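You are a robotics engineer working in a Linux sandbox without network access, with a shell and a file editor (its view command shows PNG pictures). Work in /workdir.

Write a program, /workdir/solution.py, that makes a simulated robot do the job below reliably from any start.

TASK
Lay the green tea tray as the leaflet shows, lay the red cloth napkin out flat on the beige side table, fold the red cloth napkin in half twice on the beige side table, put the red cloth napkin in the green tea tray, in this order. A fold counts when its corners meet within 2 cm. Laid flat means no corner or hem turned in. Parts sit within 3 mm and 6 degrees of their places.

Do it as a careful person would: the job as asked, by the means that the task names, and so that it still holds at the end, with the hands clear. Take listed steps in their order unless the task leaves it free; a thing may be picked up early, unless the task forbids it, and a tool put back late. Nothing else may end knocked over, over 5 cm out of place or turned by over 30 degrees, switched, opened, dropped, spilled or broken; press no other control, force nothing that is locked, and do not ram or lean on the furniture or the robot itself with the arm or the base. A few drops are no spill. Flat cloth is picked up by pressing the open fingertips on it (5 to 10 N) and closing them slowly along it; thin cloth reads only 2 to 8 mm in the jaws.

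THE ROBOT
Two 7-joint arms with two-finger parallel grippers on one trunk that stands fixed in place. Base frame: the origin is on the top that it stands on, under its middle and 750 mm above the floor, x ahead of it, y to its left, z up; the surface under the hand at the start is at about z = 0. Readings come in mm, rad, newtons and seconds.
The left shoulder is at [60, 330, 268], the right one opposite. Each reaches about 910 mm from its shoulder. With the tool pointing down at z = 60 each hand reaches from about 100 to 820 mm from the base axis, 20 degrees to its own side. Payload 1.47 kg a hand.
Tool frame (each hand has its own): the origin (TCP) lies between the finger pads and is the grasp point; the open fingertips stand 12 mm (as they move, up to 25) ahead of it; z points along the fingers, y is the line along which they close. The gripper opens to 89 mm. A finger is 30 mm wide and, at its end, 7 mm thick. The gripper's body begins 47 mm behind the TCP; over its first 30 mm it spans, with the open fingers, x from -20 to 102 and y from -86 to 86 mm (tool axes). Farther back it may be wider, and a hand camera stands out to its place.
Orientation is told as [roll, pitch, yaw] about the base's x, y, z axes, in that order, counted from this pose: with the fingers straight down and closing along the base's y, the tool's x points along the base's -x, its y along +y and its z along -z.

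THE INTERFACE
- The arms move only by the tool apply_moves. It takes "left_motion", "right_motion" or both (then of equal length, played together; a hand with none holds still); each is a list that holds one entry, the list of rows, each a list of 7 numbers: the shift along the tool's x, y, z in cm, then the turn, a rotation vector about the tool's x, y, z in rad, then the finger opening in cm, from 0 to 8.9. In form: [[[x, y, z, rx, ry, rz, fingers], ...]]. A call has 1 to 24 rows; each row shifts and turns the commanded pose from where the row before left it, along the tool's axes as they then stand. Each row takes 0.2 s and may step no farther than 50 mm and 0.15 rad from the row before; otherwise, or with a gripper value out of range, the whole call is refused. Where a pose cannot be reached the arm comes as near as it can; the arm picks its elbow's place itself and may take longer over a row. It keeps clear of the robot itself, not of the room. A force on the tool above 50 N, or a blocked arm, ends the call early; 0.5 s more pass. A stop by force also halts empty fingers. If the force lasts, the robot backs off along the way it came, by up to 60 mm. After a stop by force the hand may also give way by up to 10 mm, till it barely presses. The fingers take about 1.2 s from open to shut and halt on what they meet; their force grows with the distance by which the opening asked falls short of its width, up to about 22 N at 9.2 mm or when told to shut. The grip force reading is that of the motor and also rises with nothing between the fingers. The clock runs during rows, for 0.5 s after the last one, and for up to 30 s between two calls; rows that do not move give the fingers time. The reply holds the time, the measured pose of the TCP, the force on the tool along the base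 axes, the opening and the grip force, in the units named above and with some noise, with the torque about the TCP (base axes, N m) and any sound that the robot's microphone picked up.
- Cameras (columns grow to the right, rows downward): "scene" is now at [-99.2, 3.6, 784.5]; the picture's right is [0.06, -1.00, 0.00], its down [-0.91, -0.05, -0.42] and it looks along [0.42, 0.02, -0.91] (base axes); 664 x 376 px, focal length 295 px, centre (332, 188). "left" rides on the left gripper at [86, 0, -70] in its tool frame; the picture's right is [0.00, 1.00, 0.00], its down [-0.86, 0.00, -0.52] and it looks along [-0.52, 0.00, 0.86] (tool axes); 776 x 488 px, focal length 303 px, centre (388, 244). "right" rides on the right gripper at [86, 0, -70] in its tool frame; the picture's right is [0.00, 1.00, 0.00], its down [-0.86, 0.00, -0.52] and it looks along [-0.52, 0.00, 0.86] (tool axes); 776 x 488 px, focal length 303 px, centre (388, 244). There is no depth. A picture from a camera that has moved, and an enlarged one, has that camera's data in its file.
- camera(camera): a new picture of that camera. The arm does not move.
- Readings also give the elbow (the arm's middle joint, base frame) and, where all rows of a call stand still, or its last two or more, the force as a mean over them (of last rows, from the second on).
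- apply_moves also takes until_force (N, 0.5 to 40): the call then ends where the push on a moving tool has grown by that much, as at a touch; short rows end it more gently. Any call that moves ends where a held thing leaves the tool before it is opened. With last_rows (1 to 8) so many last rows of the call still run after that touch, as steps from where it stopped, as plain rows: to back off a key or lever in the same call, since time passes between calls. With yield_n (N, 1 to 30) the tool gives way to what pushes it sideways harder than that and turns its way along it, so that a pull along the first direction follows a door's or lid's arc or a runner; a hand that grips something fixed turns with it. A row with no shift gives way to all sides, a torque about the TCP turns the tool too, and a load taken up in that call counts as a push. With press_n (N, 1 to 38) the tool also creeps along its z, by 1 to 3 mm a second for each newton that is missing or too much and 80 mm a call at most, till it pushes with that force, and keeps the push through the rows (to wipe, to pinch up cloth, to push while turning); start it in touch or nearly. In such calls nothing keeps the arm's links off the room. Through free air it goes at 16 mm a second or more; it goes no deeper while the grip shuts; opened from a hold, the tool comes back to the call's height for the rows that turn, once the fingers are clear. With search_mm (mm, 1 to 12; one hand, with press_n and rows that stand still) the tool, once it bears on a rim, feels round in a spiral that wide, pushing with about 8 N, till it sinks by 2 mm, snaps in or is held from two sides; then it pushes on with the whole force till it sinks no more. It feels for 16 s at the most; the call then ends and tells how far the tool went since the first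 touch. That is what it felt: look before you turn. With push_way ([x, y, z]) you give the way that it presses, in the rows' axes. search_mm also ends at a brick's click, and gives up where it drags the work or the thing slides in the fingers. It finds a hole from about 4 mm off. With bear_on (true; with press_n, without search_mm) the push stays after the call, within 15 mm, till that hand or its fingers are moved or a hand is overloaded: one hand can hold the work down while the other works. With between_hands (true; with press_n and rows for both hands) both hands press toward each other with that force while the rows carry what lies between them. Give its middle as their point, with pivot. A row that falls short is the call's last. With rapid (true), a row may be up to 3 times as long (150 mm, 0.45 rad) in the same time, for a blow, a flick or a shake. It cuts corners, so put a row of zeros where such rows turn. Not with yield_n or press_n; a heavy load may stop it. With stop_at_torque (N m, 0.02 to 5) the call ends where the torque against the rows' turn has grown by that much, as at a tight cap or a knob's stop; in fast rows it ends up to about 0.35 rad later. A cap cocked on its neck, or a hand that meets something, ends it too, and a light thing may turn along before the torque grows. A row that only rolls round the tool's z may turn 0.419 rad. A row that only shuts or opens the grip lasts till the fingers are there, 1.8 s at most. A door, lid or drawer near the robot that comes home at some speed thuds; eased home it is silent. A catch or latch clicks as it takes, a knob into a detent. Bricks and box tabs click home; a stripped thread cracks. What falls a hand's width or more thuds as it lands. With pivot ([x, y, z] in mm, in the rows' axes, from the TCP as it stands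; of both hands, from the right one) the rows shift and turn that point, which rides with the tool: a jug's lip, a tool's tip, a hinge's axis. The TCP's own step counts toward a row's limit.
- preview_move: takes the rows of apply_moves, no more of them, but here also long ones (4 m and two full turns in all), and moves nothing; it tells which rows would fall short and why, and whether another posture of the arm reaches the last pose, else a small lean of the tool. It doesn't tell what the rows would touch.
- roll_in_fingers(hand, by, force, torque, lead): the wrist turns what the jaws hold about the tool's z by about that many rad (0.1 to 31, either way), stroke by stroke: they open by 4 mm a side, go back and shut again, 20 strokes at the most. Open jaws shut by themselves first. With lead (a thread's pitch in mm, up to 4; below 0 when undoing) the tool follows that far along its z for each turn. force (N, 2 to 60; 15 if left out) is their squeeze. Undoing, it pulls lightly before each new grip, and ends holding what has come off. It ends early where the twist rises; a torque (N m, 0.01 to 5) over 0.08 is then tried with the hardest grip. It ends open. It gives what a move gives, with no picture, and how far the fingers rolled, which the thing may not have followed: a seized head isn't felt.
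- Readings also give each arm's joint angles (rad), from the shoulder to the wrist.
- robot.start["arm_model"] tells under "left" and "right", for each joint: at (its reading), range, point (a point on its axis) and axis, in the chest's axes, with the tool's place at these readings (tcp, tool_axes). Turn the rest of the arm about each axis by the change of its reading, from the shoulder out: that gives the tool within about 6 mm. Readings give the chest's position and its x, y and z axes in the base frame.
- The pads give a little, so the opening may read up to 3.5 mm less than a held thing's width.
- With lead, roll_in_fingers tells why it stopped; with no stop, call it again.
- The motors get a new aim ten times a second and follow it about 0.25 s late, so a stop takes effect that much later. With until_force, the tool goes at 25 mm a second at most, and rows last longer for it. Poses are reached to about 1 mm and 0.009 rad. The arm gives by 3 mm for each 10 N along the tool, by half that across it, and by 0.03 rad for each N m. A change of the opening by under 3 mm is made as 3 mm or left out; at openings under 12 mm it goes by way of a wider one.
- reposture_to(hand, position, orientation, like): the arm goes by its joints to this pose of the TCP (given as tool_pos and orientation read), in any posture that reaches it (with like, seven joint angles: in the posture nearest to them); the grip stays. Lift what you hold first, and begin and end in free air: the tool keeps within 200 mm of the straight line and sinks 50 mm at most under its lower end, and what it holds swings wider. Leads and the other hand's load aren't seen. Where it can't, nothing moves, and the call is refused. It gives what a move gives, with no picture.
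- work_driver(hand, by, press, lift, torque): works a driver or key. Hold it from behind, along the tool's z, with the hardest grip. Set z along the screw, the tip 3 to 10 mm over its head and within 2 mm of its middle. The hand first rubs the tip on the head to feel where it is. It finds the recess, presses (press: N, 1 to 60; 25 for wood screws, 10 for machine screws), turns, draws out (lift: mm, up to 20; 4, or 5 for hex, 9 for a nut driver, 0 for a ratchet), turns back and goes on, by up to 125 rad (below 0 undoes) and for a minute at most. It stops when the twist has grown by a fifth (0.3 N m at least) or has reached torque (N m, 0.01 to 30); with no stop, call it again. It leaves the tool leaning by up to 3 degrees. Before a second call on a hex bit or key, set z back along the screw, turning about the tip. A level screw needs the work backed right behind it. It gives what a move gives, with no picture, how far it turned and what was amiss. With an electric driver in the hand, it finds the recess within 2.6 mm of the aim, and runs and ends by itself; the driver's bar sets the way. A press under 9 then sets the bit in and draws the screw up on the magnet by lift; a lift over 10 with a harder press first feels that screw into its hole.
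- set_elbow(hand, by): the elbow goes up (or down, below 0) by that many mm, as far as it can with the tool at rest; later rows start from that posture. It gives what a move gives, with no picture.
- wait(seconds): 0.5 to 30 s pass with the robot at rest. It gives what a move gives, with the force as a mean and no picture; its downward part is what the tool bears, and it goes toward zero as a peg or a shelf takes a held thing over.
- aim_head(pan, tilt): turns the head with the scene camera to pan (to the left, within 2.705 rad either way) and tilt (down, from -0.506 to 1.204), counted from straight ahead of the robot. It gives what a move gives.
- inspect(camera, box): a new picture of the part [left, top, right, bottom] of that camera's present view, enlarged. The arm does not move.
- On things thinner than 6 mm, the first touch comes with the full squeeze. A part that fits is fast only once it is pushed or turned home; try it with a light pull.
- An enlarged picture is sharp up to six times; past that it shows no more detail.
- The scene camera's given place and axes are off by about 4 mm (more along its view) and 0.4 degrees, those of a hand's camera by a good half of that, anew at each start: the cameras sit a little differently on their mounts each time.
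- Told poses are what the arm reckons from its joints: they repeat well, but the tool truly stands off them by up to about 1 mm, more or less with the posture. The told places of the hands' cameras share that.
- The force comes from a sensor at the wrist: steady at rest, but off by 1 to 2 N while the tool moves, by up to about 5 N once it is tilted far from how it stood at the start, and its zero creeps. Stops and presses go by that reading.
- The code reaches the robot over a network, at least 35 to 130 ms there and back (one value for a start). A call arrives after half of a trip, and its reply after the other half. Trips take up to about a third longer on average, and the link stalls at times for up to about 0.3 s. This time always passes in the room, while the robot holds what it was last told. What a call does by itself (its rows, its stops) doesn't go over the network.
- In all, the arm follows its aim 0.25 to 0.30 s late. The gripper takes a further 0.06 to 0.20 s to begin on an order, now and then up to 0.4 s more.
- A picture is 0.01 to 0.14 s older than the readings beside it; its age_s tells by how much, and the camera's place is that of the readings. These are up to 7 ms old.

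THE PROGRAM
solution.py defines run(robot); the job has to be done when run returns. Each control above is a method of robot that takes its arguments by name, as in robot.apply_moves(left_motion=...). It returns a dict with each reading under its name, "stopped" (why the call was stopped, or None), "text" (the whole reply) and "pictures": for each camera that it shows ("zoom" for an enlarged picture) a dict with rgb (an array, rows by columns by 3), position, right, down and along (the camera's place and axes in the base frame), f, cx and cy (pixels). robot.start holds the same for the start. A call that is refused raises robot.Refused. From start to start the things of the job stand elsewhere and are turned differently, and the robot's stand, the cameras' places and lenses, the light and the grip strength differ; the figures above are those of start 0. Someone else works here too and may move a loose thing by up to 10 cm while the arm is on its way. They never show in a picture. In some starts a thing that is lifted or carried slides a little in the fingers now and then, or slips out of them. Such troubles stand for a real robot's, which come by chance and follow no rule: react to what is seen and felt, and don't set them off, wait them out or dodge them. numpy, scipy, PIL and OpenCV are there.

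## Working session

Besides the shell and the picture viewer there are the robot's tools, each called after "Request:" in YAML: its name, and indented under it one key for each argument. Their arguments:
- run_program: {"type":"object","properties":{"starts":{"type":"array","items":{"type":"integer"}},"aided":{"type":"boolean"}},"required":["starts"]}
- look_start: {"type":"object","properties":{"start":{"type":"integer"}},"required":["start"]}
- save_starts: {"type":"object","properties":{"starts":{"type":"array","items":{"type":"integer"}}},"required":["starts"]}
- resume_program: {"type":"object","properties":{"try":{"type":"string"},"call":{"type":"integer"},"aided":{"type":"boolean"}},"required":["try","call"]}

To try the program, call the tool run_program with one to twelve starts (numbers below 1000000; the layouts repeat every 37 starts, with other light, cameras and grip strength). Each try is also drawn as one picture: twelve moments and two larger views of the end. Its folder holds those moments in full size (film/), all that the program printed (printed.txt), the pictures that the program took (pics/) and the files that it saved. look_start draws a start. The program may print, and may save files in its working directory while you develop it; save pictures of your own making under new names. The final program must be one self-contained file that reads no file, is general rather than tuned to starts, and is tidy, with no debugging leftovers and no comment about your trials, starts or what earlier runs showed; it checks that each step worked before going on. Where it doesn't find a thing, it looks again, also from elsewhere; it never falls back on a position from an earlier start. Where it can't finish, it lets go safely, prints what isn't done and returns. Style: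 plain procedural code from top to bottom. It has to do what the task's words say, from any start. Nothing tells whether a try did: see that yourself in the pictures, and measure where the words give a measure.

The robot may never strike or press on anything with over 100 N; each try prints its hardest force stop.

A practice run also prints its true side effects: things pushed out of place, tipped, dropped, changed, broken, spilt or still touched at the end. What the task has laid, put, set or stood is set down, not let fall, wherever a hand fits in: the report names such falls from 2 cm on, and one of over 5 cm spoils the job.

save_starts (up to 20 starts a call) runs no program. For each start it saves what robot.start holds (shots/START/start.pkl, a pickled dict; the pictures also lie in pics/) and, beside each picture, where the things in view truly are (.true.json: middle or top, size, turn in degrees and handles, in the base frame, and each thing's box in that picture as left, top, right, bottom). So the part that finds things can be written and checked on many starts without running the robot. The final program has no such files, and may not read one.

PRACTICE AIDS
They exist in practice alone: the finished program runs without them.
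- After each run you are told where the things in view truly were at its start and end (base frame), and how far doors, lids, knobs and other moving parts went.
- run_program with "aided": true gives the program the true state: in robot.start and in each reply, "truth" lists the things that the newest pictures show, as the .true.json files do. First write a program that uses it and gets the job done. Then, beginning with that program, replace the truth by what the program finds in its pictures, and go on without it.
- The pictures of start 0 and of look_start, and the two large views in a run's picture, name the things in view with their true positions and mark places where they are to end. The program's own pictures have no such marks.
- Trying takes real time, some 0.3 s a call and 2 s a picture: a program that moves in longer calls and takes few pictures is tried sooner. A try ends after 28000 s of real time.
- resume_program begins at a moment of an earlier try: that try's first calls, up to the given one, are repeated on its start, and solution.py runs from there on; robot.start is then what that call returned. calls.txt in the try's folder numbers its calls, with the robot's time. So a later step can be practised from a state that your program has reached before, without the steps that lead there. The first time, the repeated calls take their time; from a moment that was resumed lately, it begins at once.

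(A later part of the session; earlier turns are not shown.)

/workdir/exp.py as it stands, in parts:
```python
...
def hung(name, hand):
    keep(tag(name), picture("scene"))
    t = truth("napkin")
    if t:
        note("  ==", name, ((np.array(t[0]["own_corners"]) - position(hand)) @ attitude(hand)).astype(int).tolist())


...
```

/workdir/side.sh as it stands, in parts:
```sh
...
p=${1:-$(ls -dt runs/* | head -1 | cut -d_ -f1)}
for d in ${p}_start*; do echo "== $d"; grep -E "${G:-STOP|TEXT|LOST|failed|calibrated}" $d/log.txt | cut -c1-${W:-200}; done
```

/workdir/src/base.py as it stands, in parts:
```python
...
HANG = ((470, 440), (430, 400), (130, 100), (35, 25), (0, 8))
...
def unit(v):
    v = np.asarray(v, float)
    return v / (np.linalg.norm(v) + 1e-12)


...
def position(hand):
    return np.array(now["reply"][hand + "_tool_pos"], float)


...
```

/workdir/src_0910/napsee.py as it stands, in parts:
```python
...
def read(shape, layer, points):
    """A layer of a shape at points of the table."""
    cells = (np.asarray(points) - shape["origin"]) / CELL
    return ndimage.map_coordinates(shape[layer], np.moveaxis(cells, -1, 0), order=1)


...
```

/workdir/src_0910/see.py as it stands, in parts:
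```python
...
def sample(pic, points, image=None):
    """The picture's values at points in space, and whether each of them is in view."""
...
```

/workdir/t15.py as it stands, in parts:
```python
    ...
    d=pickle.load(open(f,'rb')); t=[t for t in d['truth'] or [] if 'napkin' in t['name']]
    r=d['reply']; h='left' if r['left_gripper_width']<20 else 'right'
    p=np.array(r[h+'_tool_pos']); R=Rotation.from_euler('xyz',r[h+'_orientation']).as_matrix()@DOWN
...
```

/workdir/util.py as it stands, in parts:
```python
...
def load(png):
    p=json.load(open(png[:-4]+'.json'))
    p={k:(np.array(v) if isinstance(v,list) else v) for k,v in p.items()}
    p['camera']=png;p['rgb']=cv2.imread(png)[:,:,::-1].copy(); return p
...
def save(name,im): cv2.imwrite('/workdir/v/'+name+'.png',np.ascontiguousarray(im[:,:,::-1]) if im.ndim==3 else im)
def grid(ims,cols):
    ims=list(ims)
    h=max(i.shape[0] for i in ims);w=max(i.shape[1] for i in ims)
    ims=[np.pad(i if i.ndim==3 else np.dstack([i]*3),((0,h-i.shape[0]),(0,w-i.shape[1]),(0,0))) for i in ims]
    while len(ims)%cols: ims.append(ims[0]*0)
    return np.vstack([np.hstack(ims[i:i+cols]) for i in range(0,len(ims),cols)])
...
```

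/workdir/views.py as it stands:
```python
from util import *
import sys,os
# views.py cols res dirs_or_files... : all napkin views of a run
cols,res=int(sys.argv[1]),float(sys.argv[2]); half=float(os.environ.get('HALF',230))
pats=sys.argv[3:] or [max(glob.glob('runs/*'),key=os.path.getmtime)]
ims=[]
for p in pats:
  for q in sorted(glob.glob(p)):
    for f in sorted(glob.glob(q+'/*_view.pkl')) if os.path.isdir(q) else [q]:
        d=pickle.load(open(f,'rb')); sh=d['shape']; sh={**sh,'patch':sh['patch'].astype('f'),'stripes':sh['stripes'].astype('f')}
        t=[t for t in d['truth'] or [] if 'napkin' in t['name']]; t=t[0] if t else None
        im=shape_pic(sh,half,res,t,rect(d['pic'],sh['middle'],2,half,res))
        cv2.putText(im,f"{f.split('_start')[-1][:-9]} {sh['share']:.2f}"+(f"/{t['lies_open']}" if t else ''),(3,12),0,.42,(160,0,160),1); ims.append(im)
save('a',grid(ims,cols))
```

Request:
run_program:
  starts: [0,3,4,10,11,18,23,25,27,30,34,36]
  aided: true

```text
start 0: the program ran to its end; ended at 789 s after 489 calls; force stops 0; side effects: none; picture: runs/069_start0/film.png
truly, at the start (base frame, mm): wooden cup holder middle [410.0, 474.0, 8.0], turned -53.0 degrees; white tea beaker middle [313.0, 577.0, 38.0], turned 169.0 degrees; wooden cup holder middle [354.0, 331.0, 8.0], turned -83.0 degrees; white tea beaker middle [631.0, 466.0, 38.0], turned -82.0 degrees; brass sugar pot middle [573.0, 350.0, 24.0], turned 81.0 degrees; sugar pot lid middle [471.0, 323.0, 15.0], turned 143.0 degrees; beige side table top [297.0, 46.0, 0.0], turned -90.0 degrees; tea tray top [322.0, -284.0, 4.0], turned -90.0 degrees
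truly, at the end (base frame, mm): wooden cup holder middle [431.0, -205.0, 12.0], turned 8.0 degrees; white tea beaker middle [430.0, -362.0, 47.0], turned -139.0 degrees; wooden cup holder middle [431.0, -362.0, 12.0], turned -7.0 degrees; white tea beaker middle [431.0, -205.0, 47.0], turned -17.0 degrees; brass sugar pot middle [431.0, -283.0, 28.0], turned -28.0 degrees; sugar pot lid middle [430.0, -283.0, 60.0], turned 44.0 degrees; red cloth napkin middle [331.0, 116.0, 10.0], its own corners [[437.0, 135.0, 1.0], [315.0, 226.0, 1.0], [417.0, 201.0, 1.0], [338.0, -25.0, 2.0]], 43% lying open; beige side table top [297.0, 46.0, 0.0], turned -90.0 degrees; tea tray top [322.0, -284.0, 4.0], turned -90.0 degrees; green tea tray middle [322.0, -284.0, 10.0], turned -90.0 degrees; tea tray leaflet middle [591.0, -339.0, 133.0], turned -90.0 degrees

start 3: the program ran to its end; ended at 708 s after 452 calls; force stops 0; side effects: none; picture: runs/069_start3/film.png
truly, at the start (base frame, mm): wooden cup holder middle [420.0, 326.0, 8.0], turned -90.0 degrees; white tea beaker middle [513.0, 412.0, 38.0], turned -37.0 degrees; wooden cup holder middle [458.0, 159.0, 8.0], turned 95.0 degrees; white tea beaker middle [545.0, 295.0, 38.0], turned 124.0 degrees; brass sugar pot middle [661.0, 332.0, 24.0], turned -120.0 degrees; sugar pot lid middle [572.0, 170.0, 15.0], turned 52.0 degrees; red cloth napkin middle [306.0, 229.0, 22.0], its own corners [[339.0, 237.0, 1.0], [338.0, 119.0, 1.0], [362.0, 224.0, 40.0], [222.0, 349.0, 15.0]], 20% lying open; beige side table top [347.0, -104.0, 0.0], turned -90.0 degrees; tea tray top [372.0, -434.0, 4.0], turned -90.0 degrees
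truly, at the end (base frame, mm): wooden cup holder middle [481.0, -355.0, 12.0], turned -16.0 degrees; white tea beaker middle [480.0, -356.0, 47.0], turned 22.0 degrees; wooden cup holder middle [481.0, -514.0, 12.0], turned -172.0 degrees; white tea beaker middle [481.0, -513.0, 47.0], turned -148.0 degrees; brass sugar pot middle [481.0, -435.0, 28.0], turned 118.0 degrees; sugar pot lid middle [481.0, -435.0, 60.0], turned -40.0 degrees; red cloth napkin middle [398.0, 11.0, 10.0], its own corners [[380.0, 31.0, 1.0], [352.0, -137.0, 1.0], [439.0, 74.0, 1.0], [370.0, 178.0, 1.0]], 40% lying open; beige side table top [347.0, -104.0, 0.0], turned -90.0 degrees; tea tray top [373.0, -434.0, 4.0], turned -90.0 degrees; green tea tray middle [373.0, -434.0, 10.0], turned -90.0 degrees; tea tray leaflet middle [650.0, -466.0, 133.0], turned -90.0 degrees

start 4: the program ran to its end; ended at 722 s after 433 calls; force stops 0; side effects: none; picture: runs/069_start4/film.png
truly, at the start (base frame, mm): wooden cup holder middle [410.0, 523.0, 8.0], turned -105.0 degrees; white tea beaker middle [666.0, 399.0, 38.0], turned 117.0 degrees; wooden cup holder middle [410.0, 377.0, 8.0], turned -113.0 degrees; white tea beaker middle [557.0, 339.0, 38.0], turned -7.0 degrees; brass sugar pot middle [467.0, 279.0, 24.0], turned -162.0 degrees; sugar pot lid middle [550.0, 451.0, 15.0], turned -118.0 degrees; red cloth napkin middle [306.0, 333.0, 24.0], its own corners [[352.0, 344.0, 1.0], [345.0, 229.0, 1.0], [351.0, 341.0, 57.0], [196.0, 416.0, 31.0]], 19% lying open; beige side table top [347.0, 46.0, 0.0], turned -90.0 degrees; tea tray top [372.0, -284.0, 4.0], turned -90.0 degrees; tea tray leaflet middle [641.0, -339.0, 133.0], turned -90.0 degrees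; green tea tray middle [372.0, -284.0, 10.0], turned -90.0 degrees
truly, at the end (base frame, mm): wooden cup holder middle [480.0, -206.0, 12.0], turned -45.0 degrees; white tea beaker middle [480.0, -205.0, 47.0], turned -162.0 degrees; wooden cup holder middle [480.0, -363.0, 12.0], turned -31.0 degrees; white tea beaker middle [480.0, -364.0, 47.0], turned 91.0 degrees; brass sugar pot middle [480.0, -284.0, 28.0], turned 105.0 degrees; sugar pot lid middle [480.0, -285.0, 60.0], turned 137.0 degrees; red cloth napkin middle [339.0, 108.0, 9.0], its own corners [[329.0, 250.0, 1.0], [350.0, 83.0, 9.0], [420.0, 105.0, 1.0], [309.0, 233.0, 1.0]], 33% lying open; beige side table top [347.0, 46.0, 0.0], turned -90.0 degrees; tea tray top [372.0, -284.0, 4.0], turned -90.0 degrees; green tea tray middle [372.0, -284.0, 10.0], turned -90.0 degrees; tea tray leaflet middle [641.0, -339.0, 133.0], turned -90.0 degrees

start 10: the program ran to its end; ended at 688 s after 423 calls; force stops 0; side effects: none; picture: runs/069_start10/film.png
truly, at the start (base frame, mm): wooden cup holder middle [537.0, 354.0, 8.0], turned 144.0 degrees; white tea beaker middle [432.0, 131.0, 38.0], turned 16.0 degrees; wooden cup holder middle [407.0, 293.0, 8.0], turned 83.0 degrees; white tea beaker middle [638.0, 207.0, 38.0], turned 172.0 degrees; brass sugar pot middle [656.0, 362.0, 24.0], turned -154.0 degrees; sugar pot lid middle [523.0, 149.0, 15.0], turned -73.0 degrees; red cloth napkin middle [287.0, 264.0, 18.0], its own corners [[317.0, 267.0, 1.0], [325.0, 148.0, 1.0], [349.0, 195.0, 24.0], [242.0, 373.0, 1.0]], 24% lying open; beige side table top [347.0, -104.0, 0.0], turned -90.0 degrees; tea tray top [372.0, -434.0, 4.0], turned -90.0 degrees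; green tea tray middle [372.0, -434.0, 10.0], turned -90.0 degrees; tea tray leaflet middle [647.0, -461.0, 133.0], turned -89.0 degrees
truly, at the end (base frame, mm): wooden cup holder middle [480.0, -356.0, 12.0], turned -144.0 degrees; white tea beaker middle [480.0, -512.0, 47.0], turned 126.0 degrees; wooden cup holder middle [480.0, -512.0, 12.0], turned -180.0 degrees; white tea beaker middle [480.0, -355.0, 47.0], turned -109.0 degrees; brass sugar pot middle [480.0, -434.0, 28.0], turned 84.0 degrees; sugar pot lid middle [480.0, -435.0, 60.0], turned -161.0 degrees; red cloth napkin middle [412.0, 300.0, 21.0], its own corners [[353.0, 339.0, 1.0], [460.0, 258.0, 17.0], [459.0, 320.0, 32.0], [375.0, 263.0, 22.0]], 15% lying open; beige side table top [347.0, -104.0, 0.0], turned -90.0 degrees; tea tray top [372.0, -434.0, 4.0], turned -90.0 degrees; green tea tray middle [372.0, -434.0, 10.0], turned -90.0 degrees; tea tray leaflet middle [647.0, -461.0, 133.0], turned -89.0 degrees

start 11: the program ran to its end; ended at 724 s after 435 calls; force stops 0; side effects: none; picture: runs/069_start11/film.png
truly, at the start (base frame, mm): wooden cup holder middle [485.0, 471.0, 8.0], turned -167.0 degrees; white tea beaker middle [584.0, 534.0, 38.0], turned 126.0 degrees; wooden cup holder middle [378.0, 490.0, 8.0], turned -24.0 degrees; white tea beaker middle [373.0, 341.0, 38.0], turned -96.0 degrees; brass sugar pot middle [334.0, 597.0, 24.0], turned -80.0 degrees; sugar pot lid middle [482.0, 320.0, 15.0], turned -135.0 degrees; red cloth napkin middle [210.0, 421.0, 22.0], its own corners [[251.0, 421.0, 1.0], [243.0, 320.0, 1.0], [265.0, 373.0, 35.0], [224.0, 494.0, 27.0]], 18% lying open; beige side table top [297.0, 96.0, 0.0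], turned -90.0 degrees; tea tray top [322.0, -234.0, 4.0], turned -90.0 degrees
truly, at the end (base frame, mm): wooden cup holder middle [431.0, -155.0, 12.0], turned -97.0 degrees; white tea beaker middle [431.0, -154.0, 47.0], turned -162.0 degrees; wooden cup holder middle [430.0, -313.0, 12.0], turned 39.0 degrees; white tea beaker middle [429.0, -314.0, 47.0], turned 7.0 degrees; brass sugar pot middle [431.0, -234.0, 28.0], turned 140.0 degrees; sugar pot lid middle [430.0, -234.0, 60.0], turned 137.0 degrees; red cloth napkin middle [393.0, 161.0, 9.0], its own corners [[381.0, 241.0, 1.0], [511.0, 301.0, 1.0], [371.0, 228.0, 4.0], [286.0, 55.0, 5.0]], 43% lying open; beige side table top [297.0, 96.0, 0.0], turned -90.0 degrees; tea tray top [322.0, -234.0, 4.0], turned -90.0 degrees; green tea tray middle [322.0, -234.0, 10.0], turned -90.0 degrees; tea tray leaflet middle [594.0, -277.0, 133.0], turned -90.0 degrees

start 18: the program ran to its end; ended at 770 s after 496 calls; force stops 0; side effects: none; picture: runs/069_start18/film.png
truly, at the start (base frame, mm): wooden cup holder middle [543.0, 326.0, 8.0], turned 43.0 degrees; white tea beaker middle [672.0, 206.0, 38.0], turned -123.0 degrees; wooden cup holder middle [416.0, 259.0, 8.0], turned 177.0 degrees; white tea beaker middle [578.0, 235.0, 38.0], turned 78.0 degrees; brass sugar pot middle [447.0, 153.0, 24.0], turned 89.0 degrees; sugar pot lid middle [523.0, 149.0, 15.0], turned -86.0 degrees; red cloth napkin middle [254.0, 176.0, 28.0], its own corners [[291.0, 191.0, 1.0], [323.0, 84.0, 1.0], [316.0, 181.0, 64.0], [169.0, 246.0, 3.0]], 18% lying open; beige side table top [347.0, -104.0, 0.0], turned -90.0 degrees; tea tray top [372.0, -434.0, 4.0], turned -90.0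 degrees; green tea tray middle [372.0, -434.0, 10.0], turned -90.0 degrees; tea tray leaflet middle [641.0, -489.0, 133.0], turned -90.0 degrees
truly, at the end (base frame, mm): wooden cup holder middle [481.0, -356.0, 12.0], turned 115.0 degrees; white tea beaker middle [480.0, -356.0, 47.0], turned -39.0 degrees; wooden cup holder middle [480.0, -514.0, 12.0], turned -102.0 degrees; white tea beaker middle [479.0, -513.0, 47.0], turned 170.0 degrees; brass sugar pot middle [481.0, -435.0, 28.0], turned -10.0 degrees; sugar pot lid middle [481.0, -435.0, 60.0], turned -170.0 degrees; red cloth napkin middle [339.0, -91.0, 13.0], its own corners [[423.0, -119.0, 18.0], [363.0, -73.0, 56.0], [260.0, 69.0, 1.0], [352.0, -126.0, 18.0]], 32% lying open; beige side table top [347.0, -104.0, 0.0], turned -90.0 degrees; tea tray top [372.0, -434.0, 4.0], turned -90.0 degrees; green tea tray middle [372.0, -434.0, 10.0], turned -90.0 degrees; tea tray leaflet middle [641.0, -489.0, 133.0], turned -90.0 degrees
FAILED time is up

start 23: the program ran to its end; ended at 793 s after 545 calls; force stops 0; side effects: none; picture: runs/069_start23/film.png
truly, at the start (base frame, mm): wooden cup holder middle [446.0, 671.0, 8.0], turned -121.0 degrees; white tea beaker middle [557.0, 668.0, 38.0], turned 115.0 degrees; wooden cup holder middle [549.0, 537.0, 8.0], turned -21.0 degrees; white tea beaker middle [354.0, 438.0, 38.0], turned -80.0 degrees; brass sugar pot middle [346.0, 357.0, 24.0], turned -79.0 degrees; sugar pot lid middle [353.0, 524.0, 15.0], turned -14.0 degrees; red cloth napkin middle [177.0, 489.0, 22.0], its own corners [[214.0, 504.0, 1.0], [252.0, 408.0, 1.0], [135.0, 525.0, 30.0], [66.0, 559.0, 3.0]], 20% lying open; beige side table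 top [297.0, 146.0, 0.0], turned -90.0 degrees; tea tray top [322.0, -184.0, 4.0], turned -90.0 degrees; tea tray leaflet middle [591.0, -239.0, 133.0], turned -90.0 degrees; green tea tray middle [322.0, -184.0, 10.0], turned -90.0 degrees
truly, at the end (base frame, mm): wooden cup holder middle [431.0, -105.0, 12.0], turned -73.0 degrees; white tea beaker middle [431.0, -104.0, 47.0], turned -168.0 degrees; wooden cup holder middle [431.0, -264.0, 12.0], turned 50.0 degrees; white tea beaker middle [431.0, -264.0, 47.0], turned 4.0 degrees; brass sugar pot middle [430.0, -184.0, 28.0], turned -178.0 degrees; sugar pot lid middle [431.0, -184.0, 60.0], turned 169.0 degrees; red cloth napkin middle [342.0, 207.0, 8.0], its own corners [[354.0, 316.0, 5.0], [291.0, 54.0, 11.0], [314.0, 232.0, 1.0], [492.0, 342.0, 1.0]], 52% lying open; beige side table top [297.0, 146.0, 0.0], turned -90.0 degrees; tea tray top [322.0, -184.0, 4.0], turned -90.0 degrees; tea tray leaflet middle [591.0, -239.0, 133.0], turned -90.0 degrees; green tea tray middle [322.0, -184.0, 10.0], turned -90.0 degrees

start 25: the program ran to its end; ended at 377 s after 267 calls; force stops 0; side effects: none; picture: runs/069_start25/film.png
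truly, at the start (base frame, mm): wooden cup holder middle [439.0, 572.0, 8.0], turned -37.0 degrees; white tea beaker middle [675.0, 319.0, 38.0], turned 99.0 degrees; wooden cup holder middle [430.0, 419.0, 8.0], turned -84.0 degrees; white tea beaker middle [531.0, 444.0, 38.0], turned -103.0 degrees; brass sugar pot middle [531.0, 259.0, 24.0], turned 164.0 degrees; sugar pot lid middle [583.0, 344.0, 15.0], turned 17.0 degrees; red cloth napkin middle [281.0, 413.0, 23.0], its own corners [[319.0, 421.0, 1.0], [316.0, 309.0, 1.0], [334.0, 397.0, 43.0], [195.0, 525.0, 28.0]], 20% lying open; beige side table top [347.0, 46.0, 0.0], turned -90.0 degrees; tea tray top [372.0, -284.0, 4.0], turned -90.0 degrees; green tea tray middle [372.0, -284.0, 10.0], turned -90.0 degrees
truly, at the end (base frame, mm): wooden cup holder middle [481.0, -189.0, 12.0], turned 15.0 degrees; white tea beaker middle [675.0, 319.0, 38.0], turned 99.0 degrees; wooden cup holder middle [472.0, -333.0, 12.0], turned -7.0 degrees; white tea beaker middle [531.0, 444.0, 38.0], turned -103.0 degrees; brass sugar pot middle [466.0, -255.0, 28.0], turned 79.0 degrees; sugar pot lid middle [466.0, -255.0, 60.0], turned -72.0 degrees; red cloth napkin middle [281.0, 413.0, 23.0], its own corners [[319.0, 421.0, 1.0], [316.0, 309.0, 1.0], [334.0, 397.0, 43.0], [195.0, 525.0, 28.0]], 20% lying open; beige side table top [347.0, 46.0, 0.0], turned -90.0 degrees; tea tray top [360.0, -261.0, 4.0], turned -87.0 degrees; green tea tray middle [360.0, -261.0, 10.0], turned -87.0 degrees; tea tray leaflet middle [641.0, -339.0, 133.0], turned -90.0 degrees
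FAILED the holder could not be picked up

start 27: the program ran to its end; ended at 765 s after 471 calls; force stops 0; side effects: none; picture: runs/069_start27/film.png
truly, at the start (base frame, mm): wooden cup holder middle [409.0, 495.0, 8.0], turned -77.0 degrees; white tea beaker middle [684.0, 519.0, 38.0], turned 170.0 degrees; wooden cup holder middle [613.0, 373.0, 8.0], turned 34.0 degrees; white tea beaker middle [564.0, 544.0, 38.0], turned 67.0 degrees; brass sugar pot middle [473.0, 307.0, 24.0], turned -133.0 degrees; sugar pot lid middle [430.0, 397.0, 15.0], turned 82.0 degrees; red cloth napkin middle [248.0, 434.0, 29.0], its own corners [[279.0, 445.0, 1.0], [301.0, 337.0, 1.0], [320.0, 410.0, 24.0], [174.0, 473.0, 1.0]], 15% lying open; beige side table top [347.0, 96.0, 0.0], turned -90.0 degrees; tea tray top [372.0, -234.0, 4.0], turned -90.0 degrees; green tea tray middle [372.0, -234.0, 10.0], turned -90.0 degrees
truly, at the end (base frame, mm): wooden cup holder middle [467.0, -309.0, 12.0], turned -24.0 degrees; white tea beaker middle [468.0, -310.0, 47.0], turned -130.0 degrees; wooden cup holder middle [461.0, -468.0, 12.0], turned 103.0 degrees; white tea beaker middle [462.0, -469.0, 47.0], turned 129.0 degrees; brass sugar pot middle [465.0, -389.0, 28.0], turned 97.0 degrees; sugar pot lid middle [464.0, -389.0, 60.0], turned -17.0 degrees; red cloth napkin middle [360.0, 3.0, 9.0], its own corners [[371.0, -75.0, 1.0], [318.0, 168.0, 1.0], [354.0, 134.0, 4.0], [412.0, -108.0, 16.0]], 37% lying open; beige side table top [347.0, 96.0, 0.0], turned -90.0 degrees; tea tray top [357.0, -385.0, 4.0], turned -92.0 degrees; green tea tray middle [357.0, -385.0, 10.0], turned -92.0 degrees; tea tray leaflet middle [641.0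, -289.0, 133.0], turned -90.0 degrees

start 30: the program ran to its end; ended at 710 s after 437 calls; force stops 0; side effects: none; picture: runs/069_start30/film.png
truly, at the start (base frame, mm): wooden cup holder middle [432.0, 337.0, 8.0], turned -143.0 degrees; white tea beaker middle [645.0, 285.0, 38.0], turned 86.0 degrees; wooden cup holder middle [418.0, 209.0, 8.0], turned -83.0 degrees; white tea beaker middle [487.0, 113.0, 38.0], turned -131.0 degrees; brass sugar pot middle [655.0, 197.0, 24.0], turned -102.0 degrees; sugar pot lid middle [543.0, 255.0, 15.0], turned -168.0 degrees; red cloth napkin middle [280.0, 233.0, 24.0], its own corners [[325.0, 238.0, 1.0], [319.0, 135.0, 1.0], [287.0, 237.0, 56.0], [176.0, 348.0, 7.0]], 18% lying open; beige side table top [347.0, -104.0, 0.0], turned -90.0 degrees; tea tray top [372.0, -434.0, 4.0], turned -90.0 degrees; green tea tray middle [372.0, -434.0, 10.0], turned -90.0 degrees
truly, at the end (base frame, mm): wooden cup holder middle [479.0, -355.0, 12.0], turned -72.0 degrees; white tea beaker middle [479.0, -356.0, 47.0], turned 163.0 degrees; wooden cup holder middle [478.0, -513.0, 12.0], turned 3.0 degrees; white tea beaker middle [479.0, -514.0, 47.0], turned -22.0 degrees; brass sugar pot middle [479.0, -434.0, 28.0], turned 147.0 degrees; sugar pot lid middle [479.0, -435.0, 60.0], turned 93.0 degrees; red cloth napkin middle [385.0, -72.0, 12.0], its own corners [[366.0, 53.0, 5.0], [409.0, 76.0, 9.0], [374.0, -3.0, 2.0], [316.0, -215.0, 1.0]], 30% lying open; beige side table top [347.0, -104.0, 0.0], turned -90.0 degrees; tea tray top [372.0, -434.0, 4.0], turned -90.0 degrees; green tea tray middle [372.0, -434.0, 10.0], turned -90.0 degrees; tea tray leaflet middle [641.0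, -489.0, 133.0], turned -90.0 degrees

start 34: the program ran to its end; ended at 736 s after 465 calls; force stops 0; side effects: none; picture: runs/069_start34/film.png
truly, at the start (base frame, mm): wooden cup holder middle [396.0, 537.0, 8.0], turned -89.0 degrees; white tea beaker middle [315.0, 548.0, 38.0], turned -174.0 degrees; wooden cup holder middle [352.0, 448.0, 8.0], turned -82.0 degrees; white tea beaker middle [432.0, 349.0, 38.0], turned 146.0 degrees; brass sugar pot middle [587.0, 520.0, 24.0], turned 29.0 degrees; sugar pot lid middle [478.0, 534.0, 15.0], turned -19.0 degrees; red cloth napkin middle [221.0, 427.0, 25.0], its own corners [[258.0, 419.0, 1.0], [206.0, 331.0, 1.0], [263.0, 375.0, 43.0], [142.0, 540.0, 10.0]], 20% lying open; beige side table top [297.0, 96.0, 0.0], turned -90.0 degrees; tea tray top [322.0, -234.0, 4.0], turned -90.0 degrees; tea tray leaflet middle [598.0, -292.0, 133.0], turned -90.0 degrees; green tea tray middle [322.0, -234.0, 10.0], turned -90.0 degrees
truly, at the end (base frame, mm): wooden cup holder middle [430.0, -155.0, 12.0], turned -27.0 degrees; white tea beaker middle [430.0, -156.0, 47.0], turned -124.0 degrees; wooden cup holder middle [430.0, -314.0, 12.0], turned -7.0 degrees; white tea beaker middle [430.0, -314.0, 47.0], turned -117.0 degrees; brass sugar pot middle [429.0, -236.0, 28.0], turned -88.0 degrees; sugar pot lid middle [429.0, -236.0, 60.0], turned -134.0 degrees; red cloth napkin middle [398.0, 171.0, 12.0], its own corners [[438.0, 236.0, 1.0], [286.0, 59.0, 1.0], [321.0, 195.0, 1.0], [512.0, 300.0, 3.0]], 40% lying open; beige side table top [297.0, 96.0, 0.0], turned -90.0 degrees; tea tray top [322.0, -234.0, 4.0], turned -90.0 degrees; green tea tray middle [322.0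, -234.0, 10.0], turned -90.0 degrees; tea tray leaflet middle [598.0, -292.0, 133.0], turned -90.0 degrees

start 36: the program ran to its end; ended at 708 s after 442 calls; force stops 0; side effects: none; picture: runs/069_start36/film.png
truly, at the start (base frame, mm): wooden cup holder middle [383.0, 417.0, 8.0], turned 36.0 degrees; white tea beaker middle [559.0, 352.0, 38.0], turned 29.0 degrees; wooden cup holder middle [637.0, 231.0, 8.0], turned -99.0 degrees; white tea beaker middle [409.0, 298.0, 38.0], turned -10.0 degrees; brass sugar pot middle [359.0, 193.0, 24.0], turned -103.0 degrees; sugar pot lid middle [455.0, 212.0, 15.0], turned -90.0 degrees; red cloth napkin middle [224.0, 334.0, 21.0], its own corners [[254.0, 330.0, 1.0], [274.0, 222.0, 1.0], [289.0, 268.0, 10.0], [200.0, 451.0, 1.0]], 21% lying open; beige side table top [297.0, -54.0, 0.0], turned -90.0 degrees; tea tray top [322.0, -384.0, 4.0], turned -90.0 degrees; tea tray leaflet middle [602.0, -365.0, 133.0], turned -90.0 degrees; green tea tray middle [322.0, -384.0, 10.0], turned -90.0 degrees
truly, at the end (base frame, mm): wooden cup holder middle [431.0, -305.0, 12.0], turned 86.0 degrees; white tea beaker middle [431.0, -306.0, 47.0], turned 104.0 degrees; wooden cup holder middle [432.0, -463.0, 12.0], turned -14.0 degrees; white tea beaker middle [431.0, -463.0, 47.0], turned 86.0 degrees; brass sugar pot middle [430.0, -383.0, 28.0], turned 164.0 degrees; sugar pot lid middle [431.0, -383.0, 60.0], turned -177.0 degrees; red cloth napkin middle [374.0, -16.0, 10.0], its own corners [[279.0, -153.0, 9.0], [364.0, 9.0, 5.0], [392.0, 169.0, 5.0], [302.0, 15.0, 9.0]], 32% lying open; beige side table top [297.0, -54.0, 0.0], turned -90.0 degrees; tea tray top [322.0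, -384.0, 4.0], turned -90.0 degrees; green tea tray middle [322.0, -384.0, 10.0], turned -90.0 degrees; tea tray leaflet middle [602.0, -365.0, 133.0], turned -90.0 degrees
```

```bash
cd /workdir; cat > t20.py <<'E'
from util import *
import re,sys
rows=[]
for d in sorted(glob.glob('runs/069_start*'),key=lambda s:int(s.split('start')[1])):
    L=open(d+'/log.txt').read().split('\n'); views=sorted(glob.glob(d+'/*_view.pkl')); k=0
    for i,l in enumerate(L):
        if ' HANG ' in l:
            t=int(l.split()[0]); nxt=[v for v in views if int(v.split('/')[-1][:4])>t]
            blk=[]
            for m in L[i+1:]:
                if ' saw ' in m: break
                blk.append(m)
            w=l.split(); mode=int(w[w.index('mode')+1])
            pin=[re.search(r'\((.*?),',m).group(1) for m in blk if ' pinch ' in m]
            hs=[m.split(' ',5)[-1] for m in blk if 'hung' in m or 'shaken' in m]
            rows.append((mode,k==0,d.split('start')[1],t,l.split(' ',2)[2][:70],pin,hs,nxt[0] if nxt else None)); k+=1
pickle.dump(rows,open('/tmp/rows.pkl','wb'))
for r in rows:
    if r[1]: print(r[2],r[4],r[5],*r[6])
print(' '.join(r[7] for r in rows if r[1] and r[7]),file=open('/tmp/first','w'))
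for m in (90,-90,135,-135,180,45): print(' '.join(r[7] for r in rows if not r[1] and r[0]==m and r[7]),file=open(f'/tmp/m{m}','w'))
E
python3 t20.py; grep -h DRAW runs/069_start*/log.txt; HALF=230 python3 views.py 6 1.5 $(cat /tmp/first) $(cat /tmp/m180)
```

```text
0 left own 1 side -1 mode 0 clean False ridge in tool 1 way -1.87 ['10.4'] [[-24, 76, 263], [13, 5, 40], [6, 36, 298], [-32, -98, 397]] [[-23, 50, 267], [15, 4, 37], [2, 20, 302], [5, -73, 403]]
3 left own 1 side -1 mode -90 clean False ridge in tool 1 way -1.72 ['1.9'] [[-49, 26, 163], [-4, 45, 48], [-91, 45, 227], [-24, -32, 308]] [[-36, 28, 178], [-7, 46, 48], [-93, 11, 235], [-46, 42, 315]]
4 left own 1 side -1 mode 180 clean False ridge in tool 1 way -1.57 ['2.0'] [[-29, 25, 171], [-21, 41, 39], [-83, 61, 235], [-40, -13, 311]] [[-15, 11, 175], [-25, 35, 48], [-92, 2, 245], [7, -11, 312]]
10 left own 1 side 1 mode 0 clean False ridge in tool -1 way -1.72 ['2.1'] [[-7, -1, 264], [-8, 3, 50], [18, 3, 288], [71, 32, 387]] [[10, -15, 267], [-8, 4, 49], [-16, -11, 285], [63, 43, 391]]
11 left own None side 1 mode 0 clean False ridge in tool -1 way -2.02 ['3.6'] [[81, 6, 200], [41, -48, 332], [47, 92, 218], [1, -21, 42]] [[84, -6, 204], [24, -42, 340], [11, 29, 242], [2, -21, 42]]
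18 left own 1 side -1 mode 90 clean False ridge in tool 1 way -1.72 ['5.8'] [[-24, 42, 213], [15, 22, 58], [-84, 5, 253], [-35, 22, 325]] [[-37, 42, 224], [15, 21, 60], [-101, -31, 250], [-108, -8, 328]]
23 left own 1 side -1 mode 90 clean False ridge in tool 1 way -2.17 ['0.0', '2.0'] [[10, 14, 288], [-8, 19, 50], [-42, 58, 276], [40, -72, 390]] [[25, 19, 288], [-9, 13, 53], [-22, 54, 278], [17, -23, 400]]
27 left own 1 side 1 mode 90 clean False ridge in tool -1 way -1.72 ['2.1'] [[32, 34, 264], [13, 33, 56], [31, 36, 23], [-30, -82, 255]] [[54, 6, 265], [20, 28, 61], [58, 18, 9], [28, -19, 314]]
30 left own 1 side -1 mode 0 clean False ridge in tool 1 way -1.72 ['3.2'] [[-35, 66, 133], [9, 13, 53], [-74, 69, 229], [-39, -25, 300]] [[-35, 9, 168], [8, 10, 54], [-97, 52, 235], [-43, -7, 309]]
34 left own 1 side -1 mode 90 clean False ridge in tool 1 way -2.02 ['2.4'] [[41, 15, 260], [-7, 18, 47], [31, 0, -4], [-6, 61, 234]] [[4, -46, 287], [-9, 14, 51], [32, 0, -4], [30, 53, 222]]
36 left own 1 side 1 mode 0 clean False ridge in tool -1 way -1.87 ['2.0'] [[-70, 47, 265], [-9, 1, 41], [-7, -38, 288], [19, -20, 396]] [[-57, 59, 271], [-9, 1, 40], [-5, -23, 291], [32, 24, 403]]
443 DRAW [259.57 357.85] -7.57
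475 DRAW [252.7 409.9] -22.39
409 DRAW [206.32 333.51] -73.5
377 DRAW [267.12 224.1 ] -29.45
```

View /workdir/v/a.png

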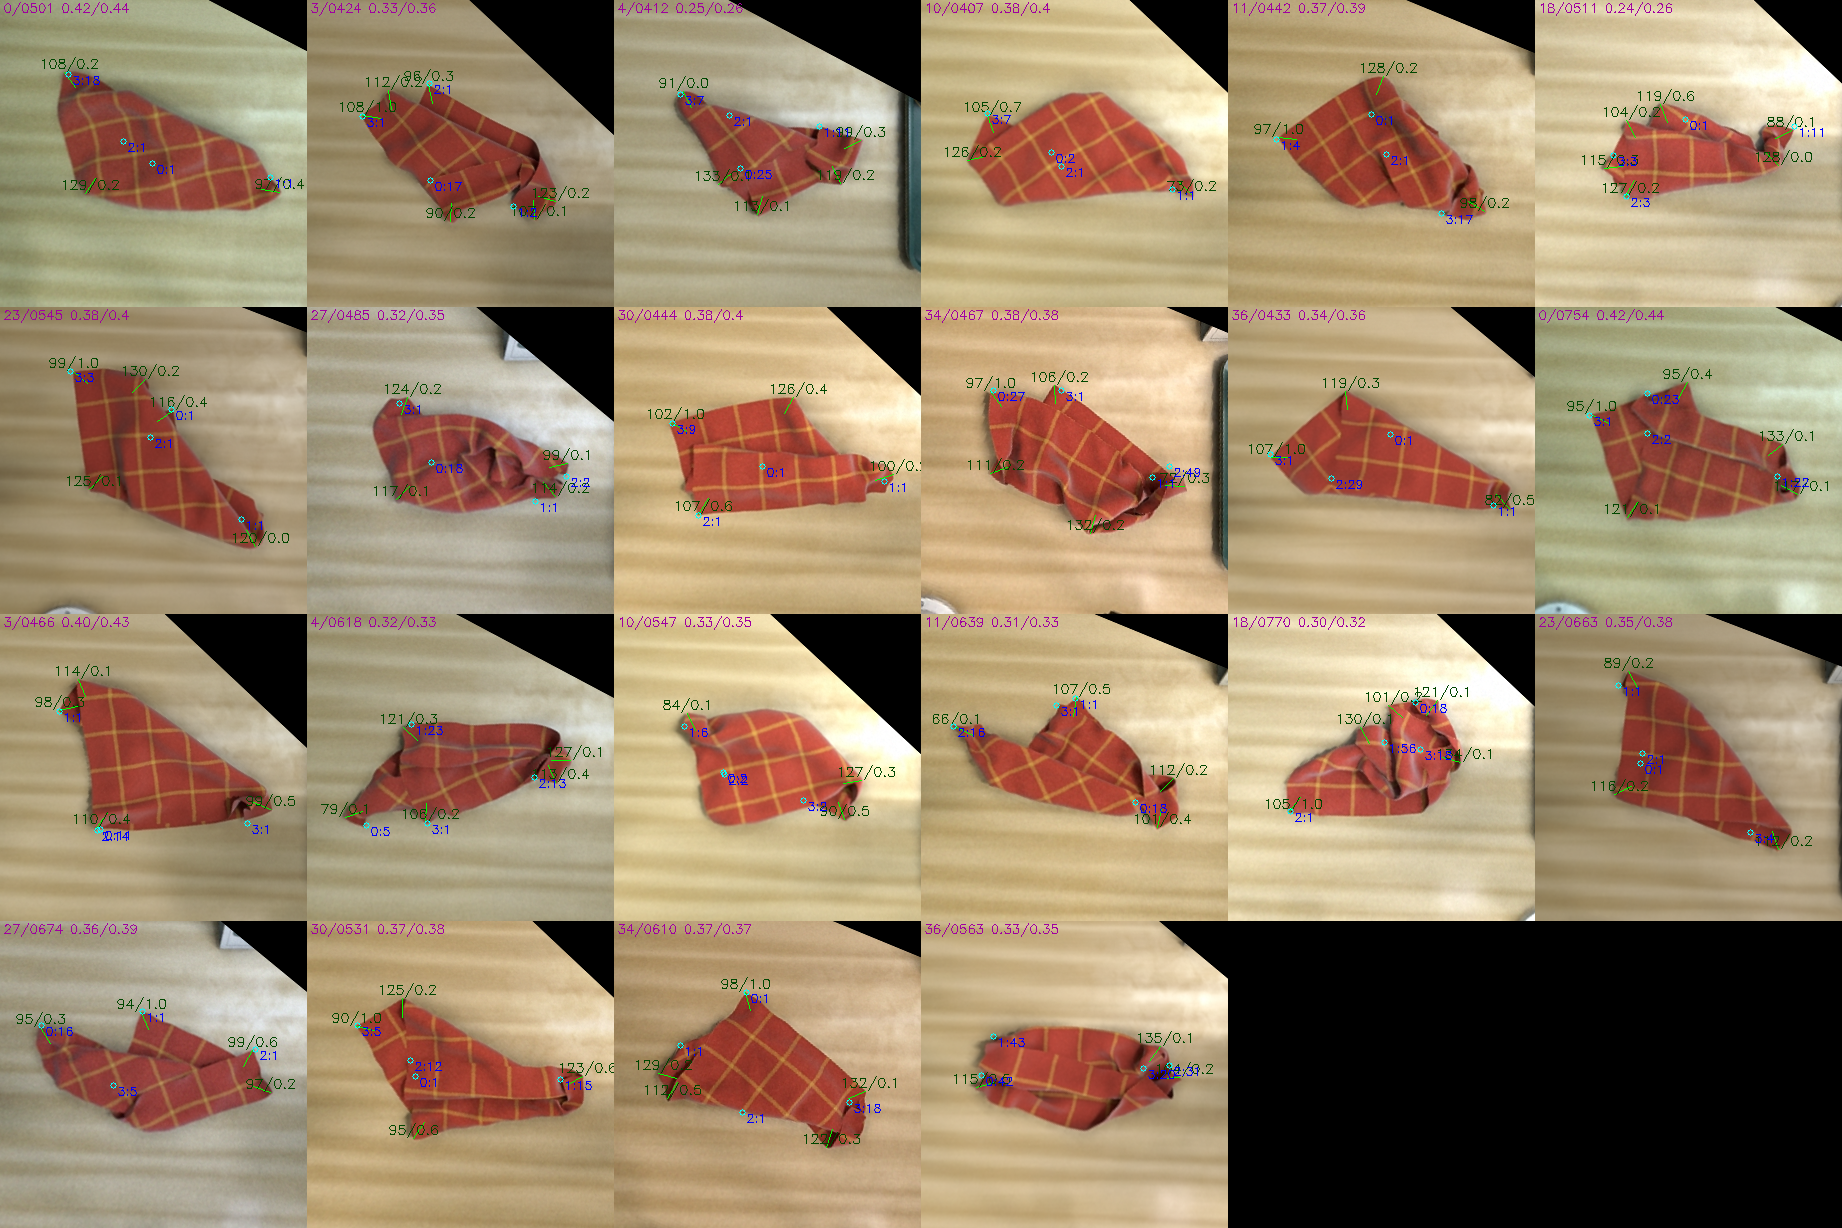

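```bash
cd /workdir; cat > t21.py <<'E'
from util import *
import sys
ims=[]
for f in sys.argv[1:]:
    d=pickle.load(open(f,'rb')); pic=d['pic']; r=d['reply']; h='left' if r['left_gripper_width']<20 else 'right'
    p=np.array(r[h+'_tool_pos']); e=unit(np.cross(p-pic['position'],[0,0,1]))
    a=np.arange(-130,130,1.1); c=np.arange(30,-450,-1.1); C,A=np.meshgrid(c,a,indexing='ij')
    im=sample(pic,p+A[...,None]*e+C[...,None]*[0,0,1],pic['rgb'])[0].copy()
    cv2.putText(im,f.split('_start')[-1][:-4],(3,12),0,.42,(160,0,160),1); ims.append(im)
save('b',grid(ims,8))
E
python3 t21.py $(for n in 3 4 30 18 10 36 23 0; do ls runs/069_start$n/*_shaken.pkl | head -1; done); HALF=230 python3 views.py 7 1.75 $(cat /tmp/m90) $(cat /tmp/m-90) $(cat /tmp/m135) $(cat /tmp/m-135)
```

```text
(no output)
```

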